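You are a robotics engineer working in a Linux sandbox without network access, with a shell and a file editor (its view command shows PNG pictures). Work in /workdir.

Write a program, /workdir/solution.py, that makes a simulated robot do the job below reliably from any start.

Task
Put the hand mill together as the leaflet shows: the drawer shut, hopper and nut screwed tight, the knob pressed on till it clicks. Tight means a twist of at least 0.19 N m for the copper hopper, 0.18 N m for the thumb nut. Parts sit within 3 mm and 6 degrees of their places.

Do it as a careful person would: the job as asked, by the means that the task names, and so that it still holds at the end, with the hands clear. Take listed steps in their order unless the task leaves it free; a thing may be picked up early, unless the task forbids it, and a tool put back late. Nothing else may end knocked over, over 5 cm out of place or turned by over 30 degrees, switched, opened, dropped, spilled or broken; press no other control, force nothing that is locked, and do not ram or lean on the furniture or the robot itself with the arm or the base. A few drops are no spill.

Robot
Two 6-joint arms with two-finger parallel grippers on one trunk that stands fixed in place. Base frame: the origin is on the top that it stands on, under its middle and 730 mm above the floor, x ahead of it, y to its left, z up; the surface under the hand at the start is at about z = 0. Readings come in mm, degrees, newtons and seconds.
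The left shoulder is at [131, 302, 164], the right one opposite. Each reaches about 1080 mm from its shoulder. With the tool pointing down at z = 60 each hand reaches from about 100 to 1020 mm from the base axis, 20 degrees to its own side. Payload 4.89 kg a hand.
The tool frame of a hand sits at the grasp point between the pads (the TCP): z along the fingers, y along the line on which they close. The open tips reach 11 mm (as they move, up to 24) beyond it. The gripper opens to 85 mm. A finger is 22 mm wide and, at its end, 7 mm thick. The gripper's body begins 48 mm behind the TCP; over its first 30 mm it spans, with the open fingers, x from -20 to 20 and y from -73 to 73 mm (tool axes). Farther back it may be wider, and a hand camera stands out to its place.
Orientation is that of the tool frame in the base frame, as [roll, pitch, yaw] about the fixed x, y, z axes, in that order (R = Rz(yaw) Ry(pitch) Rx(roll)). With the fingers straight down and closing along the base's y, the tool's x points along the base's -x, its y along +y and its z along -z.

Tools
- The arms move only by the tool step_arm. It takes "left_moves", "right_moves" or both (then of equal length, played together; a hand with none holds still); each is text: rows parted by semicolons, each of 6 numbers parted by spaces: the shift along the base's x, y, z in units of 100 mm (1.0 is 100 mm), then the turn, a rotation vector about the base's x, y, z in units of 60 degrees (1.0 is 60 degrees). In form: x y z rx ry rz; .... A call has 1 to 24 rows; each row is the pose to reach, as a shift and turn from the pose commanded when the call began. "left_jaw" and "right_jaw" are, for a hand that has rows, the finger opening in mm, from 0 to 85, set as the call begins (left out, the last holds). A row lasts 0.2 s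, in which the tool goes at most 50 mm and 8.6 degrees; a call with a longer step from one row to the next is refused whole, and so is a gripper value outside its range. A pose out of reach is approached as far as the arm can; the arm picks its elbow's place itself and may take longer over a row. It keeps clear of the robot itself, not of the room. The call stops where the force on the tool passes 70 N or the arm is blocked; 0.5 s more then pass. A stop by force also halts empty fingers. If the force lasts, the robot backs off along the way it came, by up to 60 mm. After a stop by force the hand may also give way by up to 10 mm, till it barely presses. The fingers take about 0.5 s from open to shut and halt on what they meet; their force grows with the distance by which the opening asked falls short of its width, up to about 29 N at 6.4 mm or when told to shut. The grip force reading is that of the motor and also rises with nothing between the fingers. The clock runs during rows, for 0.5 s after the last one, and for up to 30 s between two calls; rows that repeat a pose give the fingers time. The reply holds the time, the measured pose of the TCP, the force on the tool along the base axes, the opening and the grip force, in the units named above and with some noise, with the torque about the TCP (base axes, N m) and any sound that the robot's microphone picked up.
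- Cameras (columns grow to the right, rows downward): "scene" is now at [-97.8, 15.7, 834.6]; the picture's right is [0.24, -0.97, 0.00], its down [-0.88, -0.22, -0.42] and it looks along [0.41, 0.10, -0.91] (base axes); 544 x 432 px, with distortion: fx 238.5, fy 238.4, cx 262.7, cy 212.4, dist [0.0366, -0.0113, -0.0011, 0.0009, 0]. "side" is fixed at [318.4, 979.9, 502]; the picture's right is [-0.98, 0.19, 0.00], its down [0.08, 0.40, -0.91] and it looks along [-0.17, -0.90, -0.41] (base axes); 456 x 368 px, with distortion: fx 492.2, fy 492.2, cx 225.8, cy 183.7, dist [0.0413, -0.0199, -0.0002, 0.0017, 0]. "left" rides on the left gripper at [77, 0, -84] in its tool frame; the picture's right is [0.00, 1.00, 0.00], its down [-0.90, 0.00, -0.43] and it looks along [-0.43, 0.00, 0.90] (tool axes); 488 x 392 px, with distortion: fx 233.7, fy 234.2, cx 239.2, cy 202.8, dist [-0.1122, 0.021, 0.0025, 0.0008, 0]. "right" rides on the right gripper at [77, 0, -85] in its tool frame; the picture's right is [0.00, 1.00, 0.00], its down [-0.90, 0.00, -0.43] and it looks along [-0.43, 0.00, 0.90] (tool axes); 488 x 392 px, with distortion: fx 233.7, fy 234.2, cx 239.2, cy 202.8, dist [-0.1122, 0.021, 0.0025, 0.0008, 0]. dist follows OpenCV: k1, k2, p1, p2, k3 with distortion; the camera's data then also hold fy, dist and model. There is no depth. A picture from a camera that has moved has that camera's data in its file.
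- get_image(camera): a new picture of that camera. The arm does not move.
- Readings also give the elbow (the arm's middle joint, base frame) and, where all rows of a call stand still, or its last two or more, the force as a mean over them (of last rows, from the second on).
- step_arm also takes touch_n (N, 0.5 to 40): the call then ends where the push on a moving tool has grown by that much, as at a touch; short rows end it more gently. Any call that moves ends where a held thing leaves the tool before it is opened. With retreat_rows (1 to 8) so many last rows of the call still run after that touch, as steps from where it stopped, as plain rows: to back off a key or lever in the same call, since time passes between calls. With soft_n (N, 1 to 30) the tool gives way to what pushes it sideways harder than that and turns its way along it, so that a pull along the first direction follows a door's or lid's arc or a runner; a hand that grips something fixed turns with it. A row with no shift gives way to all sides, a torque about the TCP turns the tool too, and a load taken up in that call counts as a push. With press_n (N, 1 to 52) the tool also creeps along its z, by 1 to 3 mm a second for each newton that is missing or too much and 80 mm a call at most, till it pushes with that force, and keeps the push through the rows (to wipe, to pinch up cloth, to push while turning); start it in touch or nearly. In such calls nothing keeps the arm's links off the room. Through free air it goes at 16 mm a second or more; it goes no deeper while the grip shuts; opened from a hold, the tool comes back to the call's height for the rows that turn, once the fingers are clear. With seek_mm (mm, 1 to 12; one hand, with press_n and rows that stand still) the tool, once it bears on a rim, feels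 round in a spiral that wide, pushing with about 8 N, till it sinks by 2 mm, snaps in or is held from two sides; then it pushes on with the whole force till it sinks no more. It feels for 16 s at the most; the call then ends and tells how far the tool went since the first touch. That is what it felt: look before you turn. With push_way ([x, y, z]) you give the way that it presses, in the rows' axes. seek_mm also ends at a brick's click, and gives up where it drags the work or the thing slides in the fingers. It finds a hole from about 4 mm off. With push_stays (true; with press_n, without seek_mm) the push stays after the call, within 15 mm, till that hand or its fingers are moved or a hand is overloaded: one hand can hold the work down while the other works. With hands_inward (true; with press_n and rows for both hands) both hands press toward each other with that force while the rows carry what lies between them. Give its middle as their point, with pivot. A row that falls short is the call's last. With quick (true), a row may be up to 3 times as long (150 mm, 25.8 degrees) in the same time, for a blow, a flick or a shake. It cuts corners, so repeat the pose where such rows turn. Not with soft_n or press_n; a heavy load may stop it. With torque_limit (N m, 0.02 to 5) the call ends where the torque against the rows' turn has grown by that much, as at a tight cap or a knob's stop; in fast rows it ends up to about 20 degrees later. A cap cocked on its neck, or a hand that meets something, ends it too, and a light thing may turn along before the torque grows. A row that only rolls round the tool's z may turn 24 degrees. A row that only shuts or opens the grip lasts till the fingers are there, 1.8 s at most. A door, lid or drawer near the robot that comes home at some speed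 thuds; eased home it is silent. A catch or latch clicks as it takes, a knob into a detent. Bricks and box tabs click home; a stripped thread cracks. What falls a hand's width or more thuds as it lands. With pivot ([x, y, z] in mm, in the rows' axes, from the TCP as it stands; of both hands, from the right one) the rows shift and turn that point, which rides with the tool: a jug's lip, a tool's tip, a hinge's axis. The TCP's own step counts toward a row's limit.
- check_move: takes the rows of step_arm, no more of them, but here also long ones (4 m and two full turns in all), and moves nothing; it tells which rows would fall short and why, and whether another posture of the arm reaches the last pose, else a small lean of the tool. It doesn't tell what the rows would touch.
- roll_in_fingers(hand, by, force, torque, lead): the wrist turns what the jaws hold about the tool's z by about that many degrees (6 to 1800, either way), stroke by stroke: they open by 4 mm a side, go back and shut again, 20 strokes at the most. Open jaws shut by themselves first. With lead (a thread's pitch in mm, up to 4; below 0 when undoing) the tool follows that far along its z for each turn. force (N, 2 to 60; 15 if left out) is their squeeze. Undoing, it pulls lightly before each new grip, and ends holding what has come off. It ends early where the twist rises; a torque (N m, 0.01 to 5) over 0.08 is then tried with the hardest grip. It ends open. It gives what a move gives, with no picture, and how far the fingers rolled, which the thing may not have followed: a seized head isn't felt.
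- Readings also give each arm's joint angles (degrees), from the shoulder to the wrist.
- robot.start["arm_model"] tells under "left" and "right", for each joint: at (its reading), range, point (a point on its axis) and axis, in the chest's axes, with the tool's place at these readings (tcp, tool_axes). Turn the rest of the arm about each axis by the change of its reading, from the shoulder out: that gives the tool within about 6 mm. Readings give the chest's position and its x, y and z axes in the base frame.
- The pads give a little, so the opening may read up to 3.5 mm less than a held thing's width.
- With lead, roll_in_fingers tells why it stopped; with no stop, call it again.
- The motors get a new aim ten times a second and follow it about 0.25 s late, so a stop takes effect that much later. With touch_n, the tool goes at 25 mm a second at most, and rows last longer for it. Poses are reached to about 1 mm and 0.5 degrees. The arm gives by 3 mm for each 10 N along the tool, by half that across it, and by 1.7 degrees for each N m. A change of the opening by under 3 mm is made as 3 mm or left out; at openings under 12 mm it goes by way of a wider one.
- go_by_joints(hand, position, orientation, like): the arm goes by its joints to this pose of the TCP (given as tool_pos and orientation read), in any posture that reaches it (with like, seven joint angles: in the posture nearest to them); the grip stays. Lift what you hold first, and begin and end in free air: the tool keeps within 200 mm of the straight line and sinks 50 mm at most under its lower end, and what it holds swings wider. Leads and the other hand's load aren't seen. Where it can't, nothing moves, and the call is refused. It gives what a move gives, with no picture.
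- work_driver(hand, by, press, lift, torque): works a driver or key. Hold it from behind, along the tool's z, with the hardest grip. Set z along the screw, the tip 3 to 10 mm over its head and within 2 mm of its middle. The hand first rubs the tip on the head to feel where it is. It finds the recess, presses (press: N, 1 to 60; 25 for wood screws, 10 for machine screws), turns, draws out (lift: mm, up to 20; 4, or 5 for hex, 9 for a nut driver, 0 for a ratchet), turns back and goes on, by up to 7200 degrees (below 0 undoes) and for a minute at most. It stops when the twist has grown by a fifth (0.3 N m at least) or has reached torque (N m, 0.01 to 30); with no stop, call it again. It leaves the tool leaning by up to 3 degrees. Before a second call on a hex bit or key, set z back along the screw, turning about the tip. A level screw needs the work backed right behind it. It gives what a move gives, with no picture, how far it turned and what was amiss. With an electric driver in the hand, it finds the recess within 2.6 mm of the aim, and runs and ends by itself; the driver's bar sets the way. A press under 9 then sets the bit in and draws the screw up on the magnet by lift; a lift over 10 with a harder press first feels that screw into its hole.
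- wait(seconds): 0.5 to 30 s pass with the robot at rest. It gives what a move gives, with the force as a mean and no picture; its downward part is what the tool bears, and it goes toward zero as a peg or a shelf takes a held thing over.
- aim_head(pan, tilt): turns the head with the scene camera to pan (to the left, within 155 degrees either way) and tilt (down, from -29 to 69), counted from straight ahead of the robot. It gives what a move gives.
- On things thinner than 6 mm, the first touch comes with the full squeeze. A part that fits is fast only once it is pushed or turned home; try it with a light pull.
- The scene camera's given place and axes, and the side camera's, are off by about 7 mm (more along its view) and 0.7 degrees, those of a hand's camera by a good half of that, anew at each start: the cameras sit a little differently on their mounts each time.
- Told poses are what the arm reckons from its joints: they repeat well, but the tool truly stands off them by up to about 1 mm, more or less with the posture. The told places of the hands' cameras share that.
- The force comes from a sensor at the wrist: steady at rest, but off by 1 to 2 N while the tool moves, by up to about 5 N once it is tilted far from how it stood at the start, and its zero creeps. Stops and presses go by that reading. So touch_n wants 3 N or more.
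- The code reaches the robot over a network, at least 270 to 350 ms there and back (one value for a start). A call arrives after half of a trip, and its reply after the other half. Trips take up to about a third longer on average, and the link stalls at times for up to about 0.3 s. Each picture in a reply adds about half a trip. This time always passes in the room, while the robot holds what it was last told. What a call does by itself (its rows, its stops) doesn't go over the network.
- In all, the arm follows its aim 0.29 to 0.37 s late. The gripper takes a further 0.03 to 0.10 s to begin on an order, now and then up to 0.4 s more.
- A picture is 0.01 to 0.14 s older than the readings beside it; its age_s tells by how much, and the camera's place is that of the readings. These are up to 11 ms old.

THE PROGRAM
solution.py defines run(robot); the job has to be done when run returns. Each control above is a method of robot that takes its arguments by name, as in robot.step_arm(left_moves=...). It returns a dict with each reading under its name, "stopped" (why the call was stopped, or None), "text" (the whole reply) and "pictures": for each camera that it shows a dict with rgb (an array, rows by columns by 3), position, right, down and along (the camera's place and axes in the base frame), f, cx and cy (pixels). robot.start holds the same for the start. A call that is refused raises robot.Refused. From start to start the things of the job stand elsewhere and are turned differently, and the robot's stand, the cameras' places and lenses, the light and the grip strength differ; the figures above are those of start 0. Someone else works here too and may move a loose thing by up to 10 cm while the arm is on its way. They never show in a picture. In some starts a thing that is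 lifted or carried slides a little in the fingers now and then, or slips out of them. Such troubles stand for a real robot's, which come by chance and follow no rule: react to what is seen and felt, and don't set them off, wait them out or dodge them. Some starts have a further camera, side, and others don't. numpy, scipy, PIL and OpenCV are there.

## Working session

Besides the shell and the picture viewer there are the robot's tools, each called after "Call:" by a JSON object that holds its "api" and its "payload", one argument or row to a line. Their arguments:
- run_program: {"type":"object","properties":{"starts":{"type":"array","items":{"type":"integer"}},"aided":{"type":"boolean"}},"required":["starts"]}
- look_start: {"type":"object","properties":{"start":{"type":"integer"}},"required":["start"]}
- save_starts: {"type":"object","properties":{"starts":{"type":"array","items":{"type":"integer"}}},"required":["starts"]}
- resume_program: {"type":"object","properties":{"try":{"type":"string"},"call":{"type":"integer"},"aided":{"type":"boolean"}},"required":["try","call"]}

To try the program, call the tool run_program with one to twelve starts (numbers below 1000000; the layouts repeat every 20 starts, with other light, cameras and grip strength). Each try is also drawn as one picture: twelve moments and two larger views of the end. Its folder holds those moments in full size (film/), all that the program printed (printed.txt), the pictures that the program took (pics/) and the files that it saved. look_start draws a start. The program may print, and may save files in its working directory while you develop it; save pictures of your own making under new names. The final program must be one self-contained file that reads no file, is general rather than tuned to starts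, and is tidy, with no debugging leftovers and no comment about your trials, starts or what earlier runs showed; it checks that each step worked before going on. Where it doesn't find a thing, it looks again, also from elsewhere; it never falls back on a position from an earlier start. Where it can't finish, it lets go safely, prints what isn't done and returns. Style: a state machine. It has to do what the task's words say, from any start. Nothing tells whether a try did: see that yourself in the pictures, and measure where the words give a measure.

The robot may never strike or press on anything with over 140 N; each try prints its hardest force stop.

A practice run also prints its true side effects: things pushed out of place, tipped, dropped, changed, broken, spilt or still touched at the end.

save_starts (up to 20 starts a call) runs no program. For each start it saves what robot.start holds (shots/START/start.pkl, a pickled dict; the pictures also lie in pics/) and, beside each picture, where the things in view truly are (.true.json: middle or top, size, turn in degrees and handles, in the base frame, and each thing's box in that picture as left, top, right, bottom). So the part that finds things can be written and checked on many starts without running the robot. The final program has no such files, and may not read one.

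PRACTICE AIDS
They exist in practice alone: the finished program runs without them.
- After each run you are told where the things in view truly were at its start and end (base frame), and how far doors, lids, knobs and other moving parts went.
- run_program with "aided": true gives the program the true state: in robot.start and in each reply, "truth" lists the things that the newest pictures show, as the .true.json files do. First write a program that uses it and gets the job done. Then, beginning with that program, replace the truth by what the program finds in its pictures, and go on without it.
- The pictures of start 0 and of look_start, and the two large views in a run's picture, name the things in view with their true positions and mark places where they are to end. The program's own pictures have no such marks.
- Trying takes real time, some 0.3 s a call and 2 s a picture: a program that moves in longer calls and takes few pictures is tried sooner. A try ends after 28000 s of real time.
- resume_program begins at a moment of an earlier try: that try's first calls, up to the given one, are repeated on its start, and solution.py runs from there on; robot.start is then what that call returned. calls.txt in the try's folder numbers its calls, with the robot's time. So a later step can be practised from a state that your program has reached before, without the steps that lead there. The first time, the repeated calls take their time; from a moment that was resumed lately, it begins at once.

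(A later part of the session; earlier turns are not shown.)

```bash
cd /workdir; cat src/10_geometry* src/15_stuff* src/20_shapes* src/25_parts*
```

```text
"""Puts the hand mill together as its leaflet shows.

The hands' cameras find the stand and the parts by laying models of them over the pictures. A planner
picks for each part a hand and a grip that serve both where it lies and at its seat; if there is none,
the part, or what is in its way, is first set down elsewhere. Fits are felt, and each step is checked
by sight, twist or sound. The state machine that leads through the job is at the end of the file.
"""

import contextlib
import copy
import enum
import functools
import itertools
from dataclasses import dataclass, field

import cv2
import numpy as np
from scipy import ndimage
from scipy.spatial.transform import Rotation

# ======================================================================================
# Geometry. Lengths are in mm, angles in degrees, poses are 4 x 4 matrices.
# ======================================================================================

X, Y, Z = np.eye(3)


def unit(v):
    v = np.asarray(v, float)
    return v / np.maximum(np.linalg.norm(v, axis=-1, keepdims=True), 1e-12)


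def norm(v):
    return float(np.linalg.norm(v))


def shift(x, y=None, z=None):
    """A pure translation, from a vector or from three numbers."""
    T = np.eye(4)
    T[:3, 3] = x if y is None else (x, y, z)
    return T


def turn(vector):
    """A pure rotation, from a rotation vector."""
    T = np.eye(4)
    T[:3, :3] = cv2.Rodrigues(np.radians(np.asarray(vector, float)))[0]
    return T


def turn_about(point, vector):
    return shift(point) @ turn(vector) @ shift(-np.asarray(point, float))


def turn_vector(T):
    return np.degrees(Rotation.from_matrix(T[:3, :3]).as_rotvec())


def frame(origin, z, x):
    """The pose with this z axis whose x axis lies nearest to x."""
    z = unit(z)
    y = np.cross(z, x)
    y = unit(y if norm(y) > 1e-6 else np.cross(z, np.roll(z, 1) + 0.1))
    T = shift(origin)
    T[:3, :3] = np.column_stack([np.cross(y, z), y, z])
    return T


def inverse(T):
    return np.linalg.inv(T)


def carry(T, points):
    return np.asarray(points, float) @ T[:3, :3].T + T[:3, 3]


def place_of(T):
    return T[:3, 3].copy()


def heading(degrees):
    return np.array([np.cos(np.radians(degrees)), np.sin(np.radians(degrees)), 0.0])


def bearing(v):
    return float(np.degrees(np.arctan2(v[1], v[0])))


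def angle_between(a, b):
    return float(np.degrees(np.arccos(np.clip(unit(a) @ unit(b), -1, 1))))


def wrapped(angle, period=360.0):
    return (angle + period / 2) % period - period / 2


def blend(A, B, share):
    """The pose that lies this share of the way from A to B."""
    T = turn(turn_vector(B @ inverse(A)) * share) @ A
    T[:3, 3] = A[:3, 3] + (B[:3, 3] - A[:3, 3]) * share
    return T


def apart(A, B, point=np.zeros(3)):
    """How far two poses of a thing differ: at one of its points, and in angle."""
    return norm(carry(A, point) - carry(B, point)), norm(turn_vector(A @ inverse(B)))
# Materials, as (warmth, lightness, hue).
# Warmth is (red - blue) / (red + blue); hue tells where green lies between them.
BRASS, COPPER, RED = (0.64, 0.5, 0.68), (0.57, 0.3, 0.32), (0.54, 0.3, 0.08)
WALNUT, BEECH, BRISTLE = (0.42, 0.3, 0.37), (0.38, 0.5, 0.53), (0.2, 0.12, 0.4)
BLACK, CERAMIC, STEEL = (0.0, 0.08, 0.5), (0.03, 0.8, 0.5), (0.02, 0.45, 0.5)
PAPER, BLUE, BACKDROP = (0.02, 0.85, 0.5), (-0.08, 0.55, 0.3), (0.02, 0.5, 0.5)
METALS = BRASS, COPPER, STEEL
# ======================================================================================
# Solids. Each gives its edges as seen from an eye, meets rays and tells distances.
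# ======================================================================================

class Solid:
    """Base of the primitives: `at` is its pose in the model, `stuff` its material."""

    def __init__(self, stuff, at):
        self.stuff = stuff
        self.at = np.eye(4) if at is None else at
        self.back = inverse(self.at)

    def moved(self, T):
        other = copy.copy(self)
        Solid.__init__(other, self.stuff, T @ self.at)
        return other

    def edges(self, eye, spacing):
        """Points, tangents, outward directions and 'is an outline' of the edges facing the eye."""
        eye = carry(self.back, eye)
        points, tangents, first, second = self.creases(spacing)
        sight = unit(eye - points)
        a, b = (sight * first).sum(1), (sight * second).sum(1)
        outline, sharp = np.minimum(a, b) < 0.02, (first * second).sum(1) < 0.8
        keep = (np.maximum(a, b) > 0.02) & (outline | sharp)
        found = [(points[keep], tangents[keep], unit(first + second)[keep], outline[keep])]
        points, tangents, outward, outline = map(np.concatenate, zip(*found, *self.limbs(eye, spacing)))
        R = self.at[:3, :3]
        return carry(self.at, points), tangents @ R.T, outward @ R.T, outline

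    def limbs(self, eye, spacing):
        return []

    def depth(self, eye, rays):
        """How far each ray goes before it meets the solid; infinite where it misses."""
        with np.errstate(divide='ignore', invalid='ignore'):
            return self.own_depth(carry(self.back, eye), rays @ self.at[:3, :3])

    def gap(self, points):
        """Distance of points from the surface, negative inside."""
        return self.own_gap(carry(self.back, points))


class Box(Solid):
    def __init__(self, stuff, xs, ys, zs, at=None):
        super().__init__(stuff, at)
        self.low, self.high = np.array([xs, ys, zs], float).T
        self.cache = {}

    def creases(self, spacing):
        if spacing not in self.cache:
            rows, ends, axes = [], (self.low, self.high), np.eye(3)
            for k, i, j in itertools.product(range(3), (0, 1), (0, 1)):
                a, b = (k + 1) % 3, (k + 2) % 3
                length = self.high[k] - self.low[k]
                n = max(1, round(length / spacing))
                start = axes[a] * ends[i][a] + axes[b] * ends[j][b] + axes[k] * self.low[k]
                points = start + np.outer((np.arange(n) + 0.5) / n * length, axes[k])
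                rows.append([points] + [np.tile(v, (n, 1)) for v in
                                        (axes[k], axes[a] * (2 * i - 1), axes[b] * (2 * j - 1))])
            self.cache[spacing] = [np.concatenate(column) for column in zip(*rows)]
        return self.cache[spacing]

    def own_depth(self, eye, rays):
        a, b = (self.low - eye) / rays, (self.high - eye) / rays
        enter, leave = np.minimum(a, b).max(1), np.maximum(a, b).min(1)
        return np.where((enter <= leave) & (enter > 0), enter, np.inf)

    def own_gap(self, points):
        out = np.maximum(self.low - points, points - self.high)
        return np.linalg.norm(np.maximum(out, 0), axis=-1) + np.minimum(out.max(-1), 0)


class Lathe(Solid):
    """A solid of revolution about z. Its closed profile of (r, z) runs anticlockwise."""

    def __init__(self, stuff, profile, at=None):
        super().__init__(stuff, at)
        self.a = np.array(profile, float)
        self.d = np.roll(self.a, -1, 0) - self.a
        self.normal = unit(self.d[:, ::-1] * (1, -1))
        self.real = (self.a[:, 0] > 0) | (self.d[:, 0] != 0)
        self.cache = {}

    def creases(self, spacing):
        if spacing not in self.cache:
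            rows = []
            for (r, z), after, before in zip(self.a, self.normal, np.roll(self.normal, 1, 0)):
                if r > 0:
                    n = max(8, round(2 * np.pi * r / spacing))
                    phi = (np.arange(n) + 0.5) * 2 * np.pi / n
                    out = np.column_stack([np.cos(phi), np.sin(phi), np.zeros(n)])
                    rows.append([out * r + Z * z, np.cross(Z, out),
                                 out * before[0] + Z * before[1], out * after[0] + Z * after[1]])
            self.cache[spacing] = [np.concatenate(column) for column in zip(*rows)]
        return self.cache[spacing]

    def limbs(self, eye, spacing):
        reach, phi, found = np.hypot(eye[0], eye[1]) + 1e-9, bearing(eye), []
        for (r, z), (dr, dz), (nr, nz) in zip(self.a, self.d, self.normal):
            cosine = (r * nr - (eye[2] - z) * nz) / (reach * nr) if nr > 0.01 else 1
            if abs(cosine) < 1:
                n = max(1, round(np.hypot(dr, dz) / spacing))
                s = (np.arange(n)[:, None] + 0.5) / n
                for side in (-1, 1):
                    out = heading(phi + side * np.degrees(np.arccos(cosine)))
                    found.append((out * (r + s * dr) + Z * (z + s * dz), np.tile(unit(out * dr + Z * dz), (n, 1)),
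                                  np.tile(out * nr + Z * nz, (n, 1)), np.ones(n, bool)))
        return found

    def own_depth(self, eye, rays):
        (r, z), (dr, dz) = self.a[self.real].T, self.d[self.real].T
        flat, up = dz == 0, rays[:, 2:]
        aa, ab, bb = (rays[:, :2] ** 2).sum(1)[:, None], rays[:, :2] @ eye[:2, None], eye[:2] @ eye[:2]
        t = (z[flat] - eye[2]) / up
        s = (np.sqrt(aa * t * t + 2 * ab * t + bb) - r[flat]) / dr[flat]
        hits = [np.where((s >= 0) & (s <= 1) & (t > 0), t, np.inf)]
        r, z, dr, dz = r[~flat], z[~flat], dr[~flat], dz[~flat]
        c, m = r + dr / dz * (eye[2] - z), dr / dz * up
        A, B = aa - m * m, ab - c * m
        root = np.sqrt(B * B - A * (bb - c * c))
        for t in ((-B - root) / A, (-B + root) / A):
            s = (eye[2] + t * up - z) / dz
            hits.append(np.where((s >= 0) & (s <= 1) & (t > 0), t, np.inf))
        return np.hstack(hits).min(1)

    def own_gap(self, points):
        a, d = self.a[self.real], self.d[self.real]
        r, z = np.hypot(points[..., :1], points[..., 1:2]) - a[:, 0], points[..., 2:] - a[:, 1]
        s = np.clip((r * d[:, 0] + z * d[:, 1]) / (d ** 2).sum(1), 0, 1)
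        distance = np.hypot(r - s * d[:, 0], z - s * d[:, 1]).min(-1)
        crossed = ((z < 0) != (z < d[:, 1])) & ((r * d[:, 1] - z * d[:, 0]) * d[:, 1] < 0)
        return np.where(crossed.sum(-1) % 2 == 1, -distance, distance)


def rod(stuff, radius, z0, z1, at=None):
    return Lathe(stuff, [(0, z0), (radius, z0), (radius, z1), (0, z1)], at)


def tube(stuff, inner, outer, z0, z1, at=None):
    return Lathe(stuff, [(inner, z0), (outer, z0), (outer, z1), (inner, z1)], at)


class Model:
    """A rigid thing made of solids."""

    def __init__(self, *solids):
        self.solids = solids
        self.stuffs = np.array([s.stuff for s in solids] + [BACKDROP])
        creases = [carry(s.at, s.creases(3)[0]) for s in solids]
        self.main_stuff = max(zip(map(len, creases), (s.stuff for s in solids)))[1]
        self.hull = np.concatenate(creases)
        self.low, self.high = self.hull.min(0), self.hull.max(0)
        self.middle = (self.low + self.high) / 2
        self.radius = np.linalg.norm(self.hull - self.middle, axis=1).max()

    def gap_within(self, points, reach):
        """Like gap, but only exact up to `reach`, which makes it quick."""
        gaps = np.maximum(self.low - points, points - self.high).max(-1)
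        near = gaps < reach
        if near.any():
            gaps[near] = self.gap(points[near])
        return gaps

    def cast(self, eye, rays):
        """Depth of each ray, and the number of the solid that it meets (-1 for none)."""
        depths = np.array([s.depth(eye, rays) for s in self.solids])
        nearest = depths.min(0)
        return nearest, np.where(np.isfinite(nearest), depths.argmin(0), -1)

    def gap(self, points):
        return np.min([s.gap(points) for s in self.solids], axis=0)

    def contour(self, eye, spacing):
        """Visible edge points with tangents, outward directions, weights and both sides' stuffs."""
        points, tangents, outward, outline = map(np.concatenate, zip(*(s.edges(eye, spacing) for s in self.solids)))
        sight = points - eye
        distance = np.linalg.norm(sight, axis=1)
        across = unit(np.cross(sight, tangents))
        across *= np.where((across * outward).sum(1) < 0, -1, 1)[:, None]
        (inner, own), (outer, behind) = (self.cast(eye, unit(sight + side * 0.25 * across)) for side in (-1, 1))
        seen = (own >= 0) & (inner > distance - np.where(outline, 15, 3.5)) & (outer > distance - 1.5)
        step = outer > inner + 2.5
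        inside, outside = self.stuffs[own], self.stuffs[behind]
        unlike = (inside != outside).any(1)
        kept = seen & np.where(outline, step | unlike, ~step & (unlike | (self.gap(points + 0.3 * outward) > 0.1)))
        weight = np.where(unlike, 1.0, np.where(outline, 0.5, 0.2))
        return [a[kept] for a in (points, tangents, across, weight, inside, outside)]


def joined(*placed):
    """One model from (model, pose) pairs."""
    return Model(*(solid.moved(T) for model, T in placed for solid in model.solids))


def distance(a, A, b, B, reach=15.0):
    """The least distance between two placed models, up to `reach`."""
    if norm(carry(A, a.middle) - carry(B, b.middle)) > a.radius + b.radius + reach:
        return reach
    T = inverse(B) @ A
    return min(b.gap_within(carry(T, a.hull), reach).min(), a.gap_within(carry(inverse(T), b.hull), reach).min(), reach)
# ======================================================================================
# The things on the table. A part's frame has its origin under its axis, and z up as in the mill.
# ======================================================================================

BOARD_TOP = 12.0
BOARD = Model(Box(BLUE, (-130, 130), (-310, 310), (0, BOARD_TOP)))
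LEAFLET = Model(Box(PAPER, (0, 2), (-210, 210), (0, 297), shift(0, 0, 6) @ turn(30 * Y)))   # origin: under its foot
EASEL = Model(Box(PAPER, (0, 120), (-210, 210), (-8, 299), shift(0, 0, 6) @ turn(30 * Y)))   # with what props it up

SOCKET = np.array([66.0, -30.0, 12.0])
STAND = Model(Box(BLACK, (-79, 79), (-99, 69), (0, 12)), Box(WALNUT, (-49.4, 49.4), (-49.6, 51.3), (46.3, 61.7)),
              Box(WALNUT, (-47.7, -29.3), (-49.8, 49.8), (12, 46.3)),
              Box(WALNUT, (29.3, 47.7), (-49.8, 49.8), (12, 46.3)),
              Box(WALNUT, (-29.3, 29.3), (45, 49.8), (12, 46.3)),
              tube(BLACK, 16.5, 31.8, 61.7, 68), tube(BRASS, 23, 26, 68, 75.5),
              tube(BLACK, 7.75, 11.4, 0, 21, shift(SOCKET)))
DRAWER = Model(Box(BEECH, (-27.9, -25), (-36, 53.9), (0, 32)), Box(BEECH, (25, 27.9), (-36, 53.9), (0, 32)),
               Box(BEECH, (-25, 25), (51.2, 53.9), (0, 32)), Box(BEECH, (-25, 25), (-36, 51.2), (0, 3)),
               Box(BEECH, (-30.6, 30.6), (-41.6, -36), (0, 34.7)),
               Lathe(BRASS, [(0, 0), (4, 0), (4, 5.7), (8.2, 5.7), (8.2, 19), (0, 19)],
                     shift(0, -41.6, 19) @ turn(90 * X)))
SPINDLE = Model(Lathe(STEEL, [(0, 0), (15.8, 0), (15.8, 5), (6.1, 26.5), (6.1, 80.5), (4.1, 80.5), (4.1, 98),
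                              (2.9, 98), (2.9, 110), (0, 110)]))
RING = Model(tube(CERAMIC, 16.9, 22.45, 0, 23.4))
HOPPER = Model(tube(COPPER, 26.4, 28.85, 0, 59.4))
LID = Model(Lathe(WALNUT, [(6.5, 0), (25.8, 0), (25.8, 6), (28.6, 6), (28.6, 17.7), (6.5, 17.7)]))
COLLAR = Model(tube(BRASS, 5.2, 15.7, 0, 9.8))
CRANK_PIN = np.array([78.0, 0.0, 9.0])
CRANK = Model(Box(RED, (-10.9, 10.9), (-10.9, 10.9), (0, 9)), Box(BLACK, (-3.6, 3.6), (-3.6, 3.6), (-0.05, 9.05)),
              Box(RED, (10.9, 86.6), (-6.9, 6.9), (1, 8.5)), rod(STEEL, 2.6, -0.5, 12, shift(CRANK_PIN)))
NUT = Model(Lathe(BRASS, [(0, 11), (3.3, 11), (3.3, 0), (12.9, 0), (12.9, 11.8), (10.9, 14.4), (6, 16.3), (0, 17)]))
KNOB = Model(Lathe(BEECH, [(0, 13), (3.3, 13), (3.3, 0), (10.8, 0), (10.8, 13), (13.6, 16.7), (14, 26.7), (7, 31.2),
                           (0, 32)]))
BRUSH = Model(rod(BEECH, 6.8, 0, 49.7), rod(STEEL, 6.9, 49.7, 57.8),
              Lathe(BRISTLE, [(0, 57.8), (6.85, 57.8), (9.1, 74.8), (0, 74.8)]))


@dataclass(frozen=True, eq=False)
class Hold:
    """A line on which the pads can meet a part. In the frame `at` it runs along z, and the pads close along y."""
    width: float
    span: tuple      # where the line begins and ends
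    heights: tuple   # the points on it to take the part by, best first
    at: np.ndarray = field(default_factory=lambda: np.eye(4))


@dataclass(frozen=True, eq=False)
class Part:
    name: str
    model: Model
    seat: tuple          # where it belongs, in the stand's frame
    entry: tuple         # from the seat to where it is let go, to the mouth of its fit, and to free air
    holds: tuple         # the first is for setting it in; the others only serve to shift it
    rests: tuple         # the turns in which it can lie on a flat top: upright, a quarter turn from that, others
    round: bool = True
    blind: bool = False  # only a blind hole tells its underside from its top

    @property
    def width(self):
        return self.holds[0].width


def by_faces(model, inner, outer):
    """The hold by both end faces of a round part that lies on its side, between these radii."""
    length = model.high[2]
    return Hold(length, (inner, outer), ((inner + outer) / 2,), frame(Z * length / 2, X, Y))


def about_y(*angles):
    return tuple(Y * angle for angle in angles)


def above(*heights):
    return tuple(Z * height for height in heights)


# In the order of the leaflet.
PARTS = {part.name: part for part in (
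    Part('drawer', DRAWER, (0, -13.9, 12), tuple(np.array([(0, -41, 0.8), (0, -98, 0.8), (0, -98, 20)])),
         (Hold(56, (0, 32), (18,), shift(0, -20, 0) @ turn(90 * Z)), Hold(56, (0, 32), (18,), turn(90 * Z)),
          Hold(32, (-28, 28), (20, -20), frame((0, 0, 16), X, Y))),
         (Y * 0, X * -90, Y * 90, Y * -90, Y * 180), round=False),
    Part('spindle', SPINDLE, (0, 0, 62), above(0, 16, 26), (Hold(12.2, (28, 80), (62, 50)),), about_y(0, 97)),
    Part('ring', RING, (0, 0, 68), above(0, 11, 114),
         (Hold(45, (0, 24), (18, 13)), by_faces(RING, 17, 22)), about_y(0, 90)),
    Part('hopper', HOPPER, (0, 0, 68), above(6, 11, 114), (Hold(58, (0, 60), (52, 40)),), about_y(0, 90)),
    Part('lid', LID, (0, 0, 122), above(0, 52, 62), (Hold(57.6, (6, 17.8), (13, 10)),), about_y(0, 90, 180)),
    Part('collar', COLLAR, (0, 0, 142), above(0, 32, 42),
         (Hold(31.8, (0, 9.5), (5.5,)), by_faces(COLLAR, 5, 15)), about_y(0, 90)),
    Part('crank', CRANK, (0, 0, 151.5), above(0, 23, 33),
         (Hold(22, (0, 9), (5.5,)), Hold(13.8, (1, 8.5), (6.5,), shift(33, 0, 0)),
          Hold(5.2, (1.5, 12), (6,), shift(CRANK_PIN) @ turn(90 * Z)),
          Hold(9, (-11, 11), (3, -3), frame((0, 0, 4.5), Y, X))),
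         (Y * 0, Y * -90, X * 90, X * -90, Y * 187.7), round=False),
    Part('nut', NUT, (0, 0, 160.5), above(6, 14, 30),
         (Hold(26, (0, 13), (7,)), by_faces(NUT, -4, 4)), about_y(0, 90, 180), blind=True),
    Part('knob', KNOB, (CRANK_PIN[0], 0, 160.5), above(0, 15, 32),
         (Hold(28, (17, 27), (22,)), by_faces(KNOB, -4, 4)), about_y(0, 81, 180)),
    Part('brush', BRUSH, tuple(SOCKET), above(0, 24, 34), (Hold(13.8, (0, 57), (44, 36)),), about_y(0, 88)))}
```

```bash
cd /workdir; cat src/30_robot* src/40_vision*
```

```text
# ======================================================================================
# The robot's own shape: grippers, arms and the head's pole.
# ======================================================================================

CAMERA = frame((76.8, 0, -84.7), (-0.4302, 0, 0.9027), Y)   # a hand's camera in its tool frame, as designed
PAD_LENGTH = 37.5
PAD_SIDES = Model(*(Box(PAPER, (10.95, 11), ys, (-26.5, 7.7)) for ys in ((-49.3, -44), (44, 49.3))))   # when open


def fingertip(gap):
    """How far the fingertips reach beyond the TCP at this opening."""
    return np.sqrt(57.5 ** 2 - (gap / 2 - 5.5) ** 2) - 33.5


def link(a, b, half_width, half_depth):
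    """A bar of the finger linkage between two (y, z) points."""
    a, b = np.r_[0, a], np.r_[0, b]
    return Box(BLACK, (-half_width, half_width), (-half_depth, half_depth),
               (-half_depth, norm(b - a) + half_depth), frame(a, b - a, X))


@functools.lru_cache(64)
def gripper(gap):
    """The hand with its camera, in the tool frame, at an opening of whole mm."""
    tip, half = fingertip(gap), gap / 2
    swing = np.arcsin((half - 5.5) / 57.5)
    knuckle = np.array([30.6, -83.5]) + 31.7 * np.array([np.cos(0.58 - swing), np.sin(0.58 - swing)])
    solids = [rod(BLACK, 38, -142, -94), Box(BLACK, (-20, 20), (-42, 42), (-96, -70)),
              Box(BLACK, (-20, 20), (-22, 22), (-70, -52)), Box(BLACK, (66, 98), (-14, 14), (-110, -78)),
              Box(BLACK, (30, 70), (-8, 8), (-124, -96)), Box(BLACK, (-56, -26), (-22, 22), (-118, -78))]
    for side in (-1, 1):
        flip = np.array([side, 1])
        inner, outer = (half + 7.5, tip - 44.5) * flip, (half + 25.5, tip - 51) * flip
        solids += [Box(BLACK, (-11, 11), sorted((side * half, side * (half + 7.5))), (tip - PAD_LENGTH, tip)),
                   link((13.2, -77.5) * flip, inner, 19.5, 6), link(knuckle * flip, outer, 14, 6),
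                   link((30.6, -83.5) * flip, knuckle * flip, 14, 6),
                   link((half + 11, tip - 38) * flip, outer, 13.5, 5),
                   link((half + 8.5, tip - 8) * flip, (half + 11.5, tip - 38) * flip, 8.5, 3.5)]
    return Model(*solids)


POLE = Model(rod(BLACK, 47, 0, 42), Box(BLACK, (-45, 45), (-30, 30), (42, 80)),
             Box(BLACK, (-90, 80), (-25, 25), (80, 112)), Box(BLACK, (-20, 20), (-16, 16), (108, 760)),
             Box(BLACK, (-190, -30), (-34, 34), (150, 760)), Box(BLACK, (-170, 40), (-90, 90), (760, 900)))

FOOT = Model(rod(BLACK, 76, 0, 100))

HAND_BALLS = np.array([(0, 0, -120, 42), (0, 0, -80, 44), (84, 0, -95, 26), (52, 0, -112, 24), (-48, 0, -91, 30)]
                      + [(0, side * y, z, r) for side in (-1, 1) for y, z, r in
                         ((52, -82, 24), (52, -48, 28), (20, -45, 26), (44, -18, 19), (44, 6, 17),
                          (16, -14, 19), (16, 12, 17))], float)


class Balls:
    """A row of balls that can stand in a camera's sight, like a Model."""

    def __init__(self, middles, radii):
        self.middles, self.radii = middles, radii
        self.middle = middles.mean(0)
        self.radius = (np.linalg.norm(middles - self.middle, axis=1) + radii).max()

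    def cast(self, eye, rays):
        ahead = rays @ (self.middles - eye).T
        inside = self.radii ** 2 - ((self.middles - eye) ** 2).sum(1) + ahead ** 2
        depths = np.where((inside > 0) & (ahead > 0), ahead - np.sqrt(abs(inside)), np.inf)
        return depths.min(1), depths.argmin(1)


class Linkage:
    """One arm's kinematics. Postures are its six joint angles; the left arm mirrors the right."""

    # The links as rows of balls: first and last point of the skeleton, radius and number of balls.
    LINKS = [(0, 1, 72, 2), (2, 3, 60, 3), (10, 4, 52, 10), (4, 5, 57, 3), (5, 6, 42, 9), (6, 7, 42, 4),
             (7, 8, 42, 3), (8, 9, 42, 3)]
    HEEL = 38   # the upper arm begins so far behind the shoulder's axis, at the skeleton's last point

    def __init__(self, description, chest, side):
        self.side = side
        points = carry(chest, description['point'])[[0, 1, 3, 4, 5, 6]]
        self.base, self.limits = points[0], np.array(description['range'])[[0, 1, 3, 4, 5, 6]]
        across = unit(points[1] - points[0])
        steps = np.diff(points, axis=0)
        self.offsets = steps[:4] @ across
        self.upper, self.fore = np.linalg.norm(steps[1:3] - np.outer(self.offsets[1:3], across), axis=1)
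        self.wrist = norm(steps[4]) / np.sqrt(2)
        self.hand = self.wrist + norm(carry(chest, description['tcp']) - points[5])
        self.owner = np.repeat(np.arange(len(self.LINKS) + 1), [n for *_, n in self.LINKS] + [len(HAND_BALLS)])
        self.radii = np.r_[np.array([r for _, _, r, _ in self.LINKS])[self.owner[:-len(HAND_BALLS)]], HAND_BALLS[:, 3]]
        hand, low = self.owner == 8, np.arange(len(self.owner)) < 9
        pairs = [np.outer(hand, self.owner == 0), np.outer(hand, low | (self.owner >= 6)), low]
        margins = np.select(pairs, [6, 24, 39], 48)
        self.margins = np.minimum(margins, margins.T)   # between its balls and those of the other arm

    def skeleton(self, postures):
        """For each posture the points along the arm and the tool's pose."""
        pan, lift, elbow, pitch, bend, roll = np.radians(np.atleast_2d(postures)).T[:, :, None]
        ahead = X * np.cos(pan) + Y * np.sin(pan) * self.side
        left = np.cross(Z, ahead)
        across = left * self.side
        upper, fore, wrist = (ahead * np.sin(a) + Z * np.cos(a)
                              for a in (lift, lift + elbow, lift + elbow - pitch + np.pi / 2))
        z = across * np.cos(bend) + np.cross(left, wrist) * np.sin(bend)
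        x = -wrist * np.cos(roll) - np.cross(z, wrist) * np.sin(roll) * self.side
        start = self.base + 0 * ahead
        steps = [across * self.offsets[0], upper * self.upper, across * self.offsets[1], fore * self.fore,
                 across * self.offsets[3], wrist * self.wrist, z * self.wrist]
        joints = list(itertools.accumulate([start] + steps))
        points = np.stack([start * (1, 1, 0) + 20 * Z, start - 60 * Z, *joints, joints[1] - upper * self.HEEL], 1)
        poses = np.tile(np.eye(4), (len(z), 1, 1))
        poses[:, :3] = np.stack([x, np.cross(z, x), z, joints[-2] + z * self.hand], 2)
        return points, poses

    def poses(self, postures):
        return self.skeleton(postures)[1]

    def balls(self, postures):
        """For each posture the middles of the balls that cover the arm, and the tool's pose."""
        points, poses = self.skeleton(postures)
        rows = [points[:, a, None] + np.linspace(0, 1, n)[:, None] * (points[:, b] - points[:, a])[:, None]
                for a, b, _, n in self.LINKS]
        return np.concatenate(rows + [carry_all(poses, HAND_BALLS[:, :3])], 1), poses

    def posture(self, T):
        """The elbow-up posture for a tool pose; None where there is none away from limits and singularities."""
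        x, z = T[:3, 0], T[:3, 2]
        centre, offset = place_of(T) - z * self.hand - self.base, self.offsets.sum()
        if norm(centre[:2]) < offset + 40:
            return None
        pan = bearing(centre) - self.side * np.degrees(np.arcsin(offset / norm(centre[:2])))
        ahead, left = heading(pan), heading(pan + 90)
        wrist = unit(np.cross(z, left))
        u, v = (centre - wrist * self.wrist) @ ahead, (centre - wrist * self.wrist) @ Z
        cosine = (u * u + v * v - self.upper ** 2 - self.fore ** 2) / (2 * self.upper * self.fore)
        if not -1 < cosine < 0.96 or abs(z @ left) > 0.93:
            return None
        elbow = np.arccos(cosine)
        lift = np.arctan2(u, v) - np.arctan2(self.fore * np.sin(elbow), self.upper + self.fore * cosine)
        q = np.degrees([np.radians(pan * self.side), lift, elbow, lift + elbow + np.arctan2(wrist[2], wrist @ ahead),
                        np.arccos(z @ left * self.side), np.arctan2(np.cross(x, wrist) @ z, -x @ wrist) * self.side])
        return q if ((q > self.limits[:, 0] + 3) & (q < self.limits[:, 1] - 3)).all() else None

    def own_room(self, balls):
        """By how much the arm's far links stay outside the margins of its near ones, for each posture."""
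        hand, wrist, near = self.owner == 8, (self.owner >= 5) & (self.owner < 8), self.owner <= 2
        return np.min([ball_gap(balls[:, a], self.radii[a], balls[:, b], self.radii[b], margin)
                       for a, b, margin in ((hand, near, 26), (wrist, near, 50), (hand, self.owner == 4, 20))], axis=0)

    def mutual_room(self, balls, others, hands=True):
        """By how much the arm stays outside the margins of the other one; its hand's are left out unless `hands`."""
        skipped = np.outer(self.owner == 8, self.owner == 8) & (not hands)
        return ball_gap(balls, self.radii, others, self.radii, np.where(skipped, -np.inf, self.margins))


def carry_all(poses, points):
    return points @ poses[:, :3, :3].transpose(0, 2, 1) + poses[:, None, :3, 3]


def ball_gap(a, a_radii, b, b_radii, margins):
    """By how much two sets of balls are farther apart than their margins, for each posture."""
    squares = (a * a).sum(-1)[..., None] + (b * b).sum(-1)[..., None, :] - 2 * a @ np.swapaxes(b, -1, -2)
    return (np.sqrt(np.maximum(squares, 0)) - a_radii[:, None] - b_radii - margins).min((-1, -2))
# ======================================================================================
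# Vision: models are laid over pictures and moved until their edges meet the pictures'.
# ======================================================================================

class View:
    """A picture from a hand's camera.

    `mount` is a correction of the camera's place on the hand that all its pictures share; `screens`
    are the (model, pose) pairs that stood in its sight when it was taken.
    """

    def __init__(self, picture, hand, mount, screens):
        self.raw = np.array(picture['rgb'], np.uint8)
        self.height, self.width = self.raw.shape[:2]
        self.focal = np.array([picture['f'], picture.get('fy', picture['f'])])
        self.centre = np.array([picture['cx'], picture['cy']])
        self.lens = np.array(picture.get('dist', np.zeros(5)), float)
        self.hand, self.mount, self.screens = hand, mount, screens

    @functools.lru_cache(20)
    def blurred(self, width):
        return cv2.GaussianBlur(np.float32(self.raw), (0, 0), np.hypot(0.5, 0.4 * width))

    @property
    def rgb(self):
        return self.blurred(0)

    @property
    def pose(self):
        return self.hand @ CAMERA @ self.mount

    @property
    def eye(self):
        return place_of(self.pose)

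    def pixels(self, local):
        """Pixels of points given in the camera's own frame."""
        k1, k2, p1, p2, k3 = self.lens
        depth = np.maximum(local[..., 2], 1e-3)
        x, y = np.clip(local[..., 0] / depth, -2, 2), np.clip(local[..., 1] / depth, -2, 2)
        r2 = x * x + y * y
        scale = 1 + r2 * (k1 + r2 * (k2 + r2 * k3))
        scale = np.where(r2 > 3.5, 10, scale)
        bent = np.stack([x * scale + 2 * p1 * x * y + p2 * (r2 + 2 * x * x),
                         y * scale + 2 * p2 * x * y + p1 * (r2 + 2 * y * y)], -1)
        return bent * self.focal + self.centre

    def project(self, points):
        return self.pixels(carry(inverse(self.pose), points))

    def rays(self, pixels):
        K = np.array([[self.focal[0], 0, self.centre[0]], [0, self.focal[1], self.centre[1]], [0, 0, 1]])
        flat = cv2.undistortPointsIter(np.float64(pixels).reshape(-1, 1, 2), K, self.lens, None, None, (3, 20, 1e-6))
        return unit(np.insert(flat.reshape(-1, 2), 2, 1, axis=1)) @ self.pose[:3, :3].T

    def shows(self, pixels, border=2):
        return ((pixels >= border) & (pixels < (self.width - 1 - border, self.height - 1 - border))).all(-1)

    def unblocked(self, points, blockers):
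        """Which points the robot and the (model, pose) pairs in `blockers` leave in sight."""
        sight = points - self.eye
        return depths_to(self.screens + list(blockers), self.eye, unit(sight)) > np.linalg.norm(sight, axis=1) - 1


def depths_to(things, eye, rays):
    """How far each ray goes before it meets one of the (model, pose) pairs."""
    depths = np.full(len(rays), np.inf)
    for model, T in things:
        middle = carry(T, model.middle) - eye
        near = np.flatnonzero(middle @ middle - (rays @ middle) ** 2 < model.radius ** 2)
        if len(near):
            depths[near] = np.minimum(depths[near], model.cast(carry(inverse(T), eye), rays[near] @ T[:3, :3])[0])
    return depths


def sample(image, pixels):
    pixels = np.float32(pixels)
    return cv2.remap(image, pixels[..., 0], pixels[..., 1], cv2.INTER_LINEAR, borderMode=cv2.BORDER_REPLICATE)


def warmth_of(rgb):
    return (rgb[..., 0] - rgb[..., 2]) / (rgb[..., 0] + rgb[..., 2] + 16)


def likeness(rgb, stuff):
    """From 0 to 1: how well colours suit a material."""
    warmth, yellowness = warmth_of(rgb), (rgb[..., 1] - rgb[..., 2]) / (rgb[..., 0] + rgb[..., 2] + 16)
    return np.exp(-0.5 * (((warmth - stuff[..., 0]) / 0.17) ** 2 + ((yellowness - warmth * stuff[..., 2]) / 0.05) ** 2))


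def steepness(change):
    """The size of a change of colour, with more weight on hue than on light."""
    return np.sqrt(change.mean(-1) ** 2 + (change[..., 0] - change[..., 2]) ** 2
                   + 4 * (change[..., 1] - change[..., ::2].mean(-1)) ** 2)


class Trace:
    """The visible edges of a model at a pose in one view."""

    def __init__(self, view, model, T, blockers=(), fineness=30):
        self.view = view
        pixel = norm(carry(T, model.middle) - view.eye) / view.focal[0]
        spacing = float(np.sqrt(2) ** np.round(2 * np.log2(max(2.2 * pixel, model.radius / fineness))))
        found = model.contour(carry(inverse(T), view.eye), spacing)
        points = carry(T, found[0])
        keep = view.shows(view.project(points)) & view.unblocked(points, blockers)
        self.points, self.tangents, self.across, self.weight, self.inside, self.outside = (a[keep] for a in found)

    def image(self, T):
        """Per edge point: its pixel, and the directions along the edge and out of it."""
        view, L = self.view, inverse(self.view.pose) @ T
        pixels = view.pixels(carry(L, self.points))
        along = unit(view.pixels(carry(L, self.points + 0.1 * self.tangents)) - pixels)
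        outward = view.pixels(carry(L, self.points + 0.1 * self.across)) - pixels
        normals = along[:, ::-1] * (1, -1)
        return pixels, along, normals * np.where((outward * normals).sum(1) < 0, -1, 1)[:, None]

    def matches(self, T, reach):
        """Per edge point: pixel, outward normal, offset of the picture's edge along it, and its merit."""
        view = self.view
        pixels, along, normals = self.image(T)
        steps = np.arange(-reach - 1.5, reach + 1.6, 0.5)
        lines = pixels[:, None] + steps[:, None] * normals[:, None]
        rgb = sum(sample(view.rgb, lines + side * along[:, None]) for side in (-1, 0, 1)) / 3

        slope = steepness(rgb[:, :-2] - rgb[:, 2:])
        left, middle, right = slope[:, 1:-3], slope[:, 2:-2], slope[:, 3:-1]
        inner, outer, steps = rgb[:, :-6], rgb[:, 6:], steps[3:-3]
        strength = middle / ((inner + outer).mean(2) / 2 + 25)
        merit = strength / (strength + EDGE_HALF) * ((middle >= left) & (middle > right))
        merit *= self.agreement(inner, outer) * (view.shows(lines[:, :-6], 1) & view.shows(lines[:, 6:], 1))

        rows = np.arange(len(pixels))
        best = (merit * np.exp(-0.5 * (steps / reach) ** 2)).argmax(1)
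        a, b, c = left[rows, best], middle[rows, best], right[rows, best]
        offset = steps[best] + 0.5 * np.clip(0.5 * (c - a) / np.maximum(2 * b - a - c, 1e-9), -0.5, 0.5)
        return pixels, normals, offset, merit[rows, best]

    def agreement(self, inner, outer):
        """How well the colours on the two sides of an edge suit the materials expected there."""
        warmer, lighter = (self.inside - self.outside).T[:2, :, None]
        plain = abs(warmer) > 0.05 + 0.4 * np.maximum(self.inside, self.outside)[:, :1]
        by_warmth = (warmth_of(inner) - warmth_of(outer)) * np.sign(warmer) / (0.03 + 0.15 * abs(warmer))
        by_light = np.where((inner - outer).sum(2) * lighter > 0, 1, 0.3)
        return np.where(plain, np.clip(by_warmth, 0.1, 1), np.where(abs(lighter) > 0.27, by_light, 1))


EDGE_HALF = 0.05  # the edge strength that counts as half an edge


def small_move(x):
    return shift(x[:3]) @ turn(x[3:])


def fit(model, T, views, reaches=(6, 4, 3, 2, 2), stiffness=None, blockers=(), mount=None, marks=None):
    """Move a model until its edges lie on the pictures' edges; returns the pose.

    `stiffness` (6 x 6) holds the pose near T: shifts of the model's middle, then turns, in base
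    axes. If the views' `mount` is given, it is refined too, in place; `marks` is then a model of
    something on the hand that shows in all of them.
    """
    start, size = T, 6 if mount is None else 12
    prior = np.eye(size) * 0.02
    prior[:6, :6] = np.eye(6) * 1e-3 if stiffness is None else stiffness
    for reach in reaches:
        traces = [t for t in (Trace(v, model, T, blockers) for v in views) if len(t.points) > 5]
        fixed = [Trace(v, marks, v.hand) for v in views] if marks else []
        for _ in range(2 if traces else 0):
            middle = carry(T, model.middle)
            rows = [edge_rows(t, T, reach, middle) for t in traces] + [edge_rows(t, t.view.hand, reach) for t in fixed]
            J, wanted, trust = map(np.concatenate, zip(*rows))
            J, x = J[:, :size], np.zeros(size)
            off = np.r_[middle - carry(start, model.middle), turn_vector(T @ inverse(start)), x[6:]]
            for scale in (reach, reach / 2, reach / 4):
                w = trust / (1 + ((wanted - J @ x) / scale) ** 2) ** 2
                x = np.linalg.solve(J.T @ (J * w[:, None]) + prior, J.T @ (w * wanted) - prior @ off)
            T = shift(middle) @ small_move(x[:6]) @ shift(-middle) @ T
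            if mount is not None:
                mount[:] = mount @ small_move(x[6:])
    return T


def edge_rows(trace, T, reach, middle=None):
    """Per edge point: how it moves along its normal with each unknown, how far it should, and the trust in that.

    The unknowns are the model's move about its middle, if it has one, and the camera's move.
    """
    view, camera = trace.view, trace.view.pose
    pixels, normals, offset, merit = trace.matches(T, reach)
    points = carry(T, trace.points)
    local = carry(inverse(camera), points)
    slope = np.column_stack([((view.pixels(local + 0.01 * e) - pixels) * normals).sum(1) * 100 for e in (X, Y, Z)])
    pull = slope @ camera[:3, :3].T
    own = np.zeros((len(points), 6))
    if middle is not None:
        own = np.hstack([pull, np.radians(np.cross(points - middle, pull))])
    return np.hstack([own, -slope, -np.radians(np.cross(local, slope))]), offset, merit ** 2 * trace.weight


def edge_score(model, T, views, blockers=(), credit=None):
    """From 0 to 1: how much of the model's visible edges the pictures show where they should be.

    `credit` gives, for a view, how much an edge counts at each pixel.
    """
    got = total = 0.0
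    for view in views:
        trace = Trace(view, model, T, blockers)
        if len(trace.points) > 5:
            pixels, normals, offset, merit = trace.matches(T, 2)
            found, soft = (pixels + normals * offset[:, None])[:, None], view.blurred(2)
            across, along = (steepness(sample(soft, found + step) - sample(soft, found - step))[:, 0]
                             for step in (0.7 * normals[:, None], 0.7 * normals[:, None, ::-1] * (1, -1)))
            merit = merit ** 2 / (merit ** 2 + (0.4 * (1 - merit)) ** 2)
            merit *= (across / np.hypot(across, along + 1e-6)) ** 6
            if credit:
                merit *= sample(credit(view), found)[:, 0]
            got += trace.weight @ (merit * np.exp(-0.5 * (offset / 1.2) ** 2))
            total += trace.weight.sum()
    return got / (total + 5)


def colour_score(model, T, views, blockers=()):
    """From 0 to 1: how much of the model's visible surface shows the colour of its material, or glare on metal."""
    found = []
    for view in views:
        eye = carry(inverse(T), view.eye)
        across = frame(model.middle, model.middle - eye, X)
        grid = np.linspace(-model.radius, model.radius, 24)
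        rays = unit(carry(across, [(x, y, 0) for x in grid for y in grid]) - eye)
        depths, solids = model.cast(eye, rays)
        met = solids >= 0
        points = carry(T, eye + rays[met] * depths[met, None])
        pixels = view.project(points)
        seen = view.shows(pixels) & view.unblocked(points, blockers)
        if seen.any():
            rgb = sample(view.rgb, pixels[None, seen])[0]
            glare = np.interp(rgb[:, 0], (215, 240), (0, 0.6)) * (model.main_stuff in METALS)
            found.append(np.maximum(likeness(rgb, model.stuffs[solids[met][seen]]), glare))
    return float(np.concatenate(found).mean()) if found else 0.0


def hole_score(model, T, views):
    """From 0 to 1: how well the pictures agree that the model's underside has a dark hole and its top has none."""
    votes = [0.5]
    spots = np.array([0 * Z] + [8 * heading(a) for a in range(0, 360, 30)])
    for view, (level, facing) in itertools.product(views, ((0, -1), (model.high[2], 1))):
        points = carry(T, spots + Z * level)
        if angle_between(T[:3, 2] * facing, view.eye - points[0]) < 50 and view.unblocked(points[:1], ())[0]:
            light = sample(view.rgb, view.project(points)[None])[0, :, 0]
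            dark = np.clip((0.85 - light[0] / (np.percentile(light[1:], 25) + 1)) / 0.25, 0, 1)
            votes += [dark if facing < 0 else 1 - dark] * 3
    return float(np.mean(votes))
```

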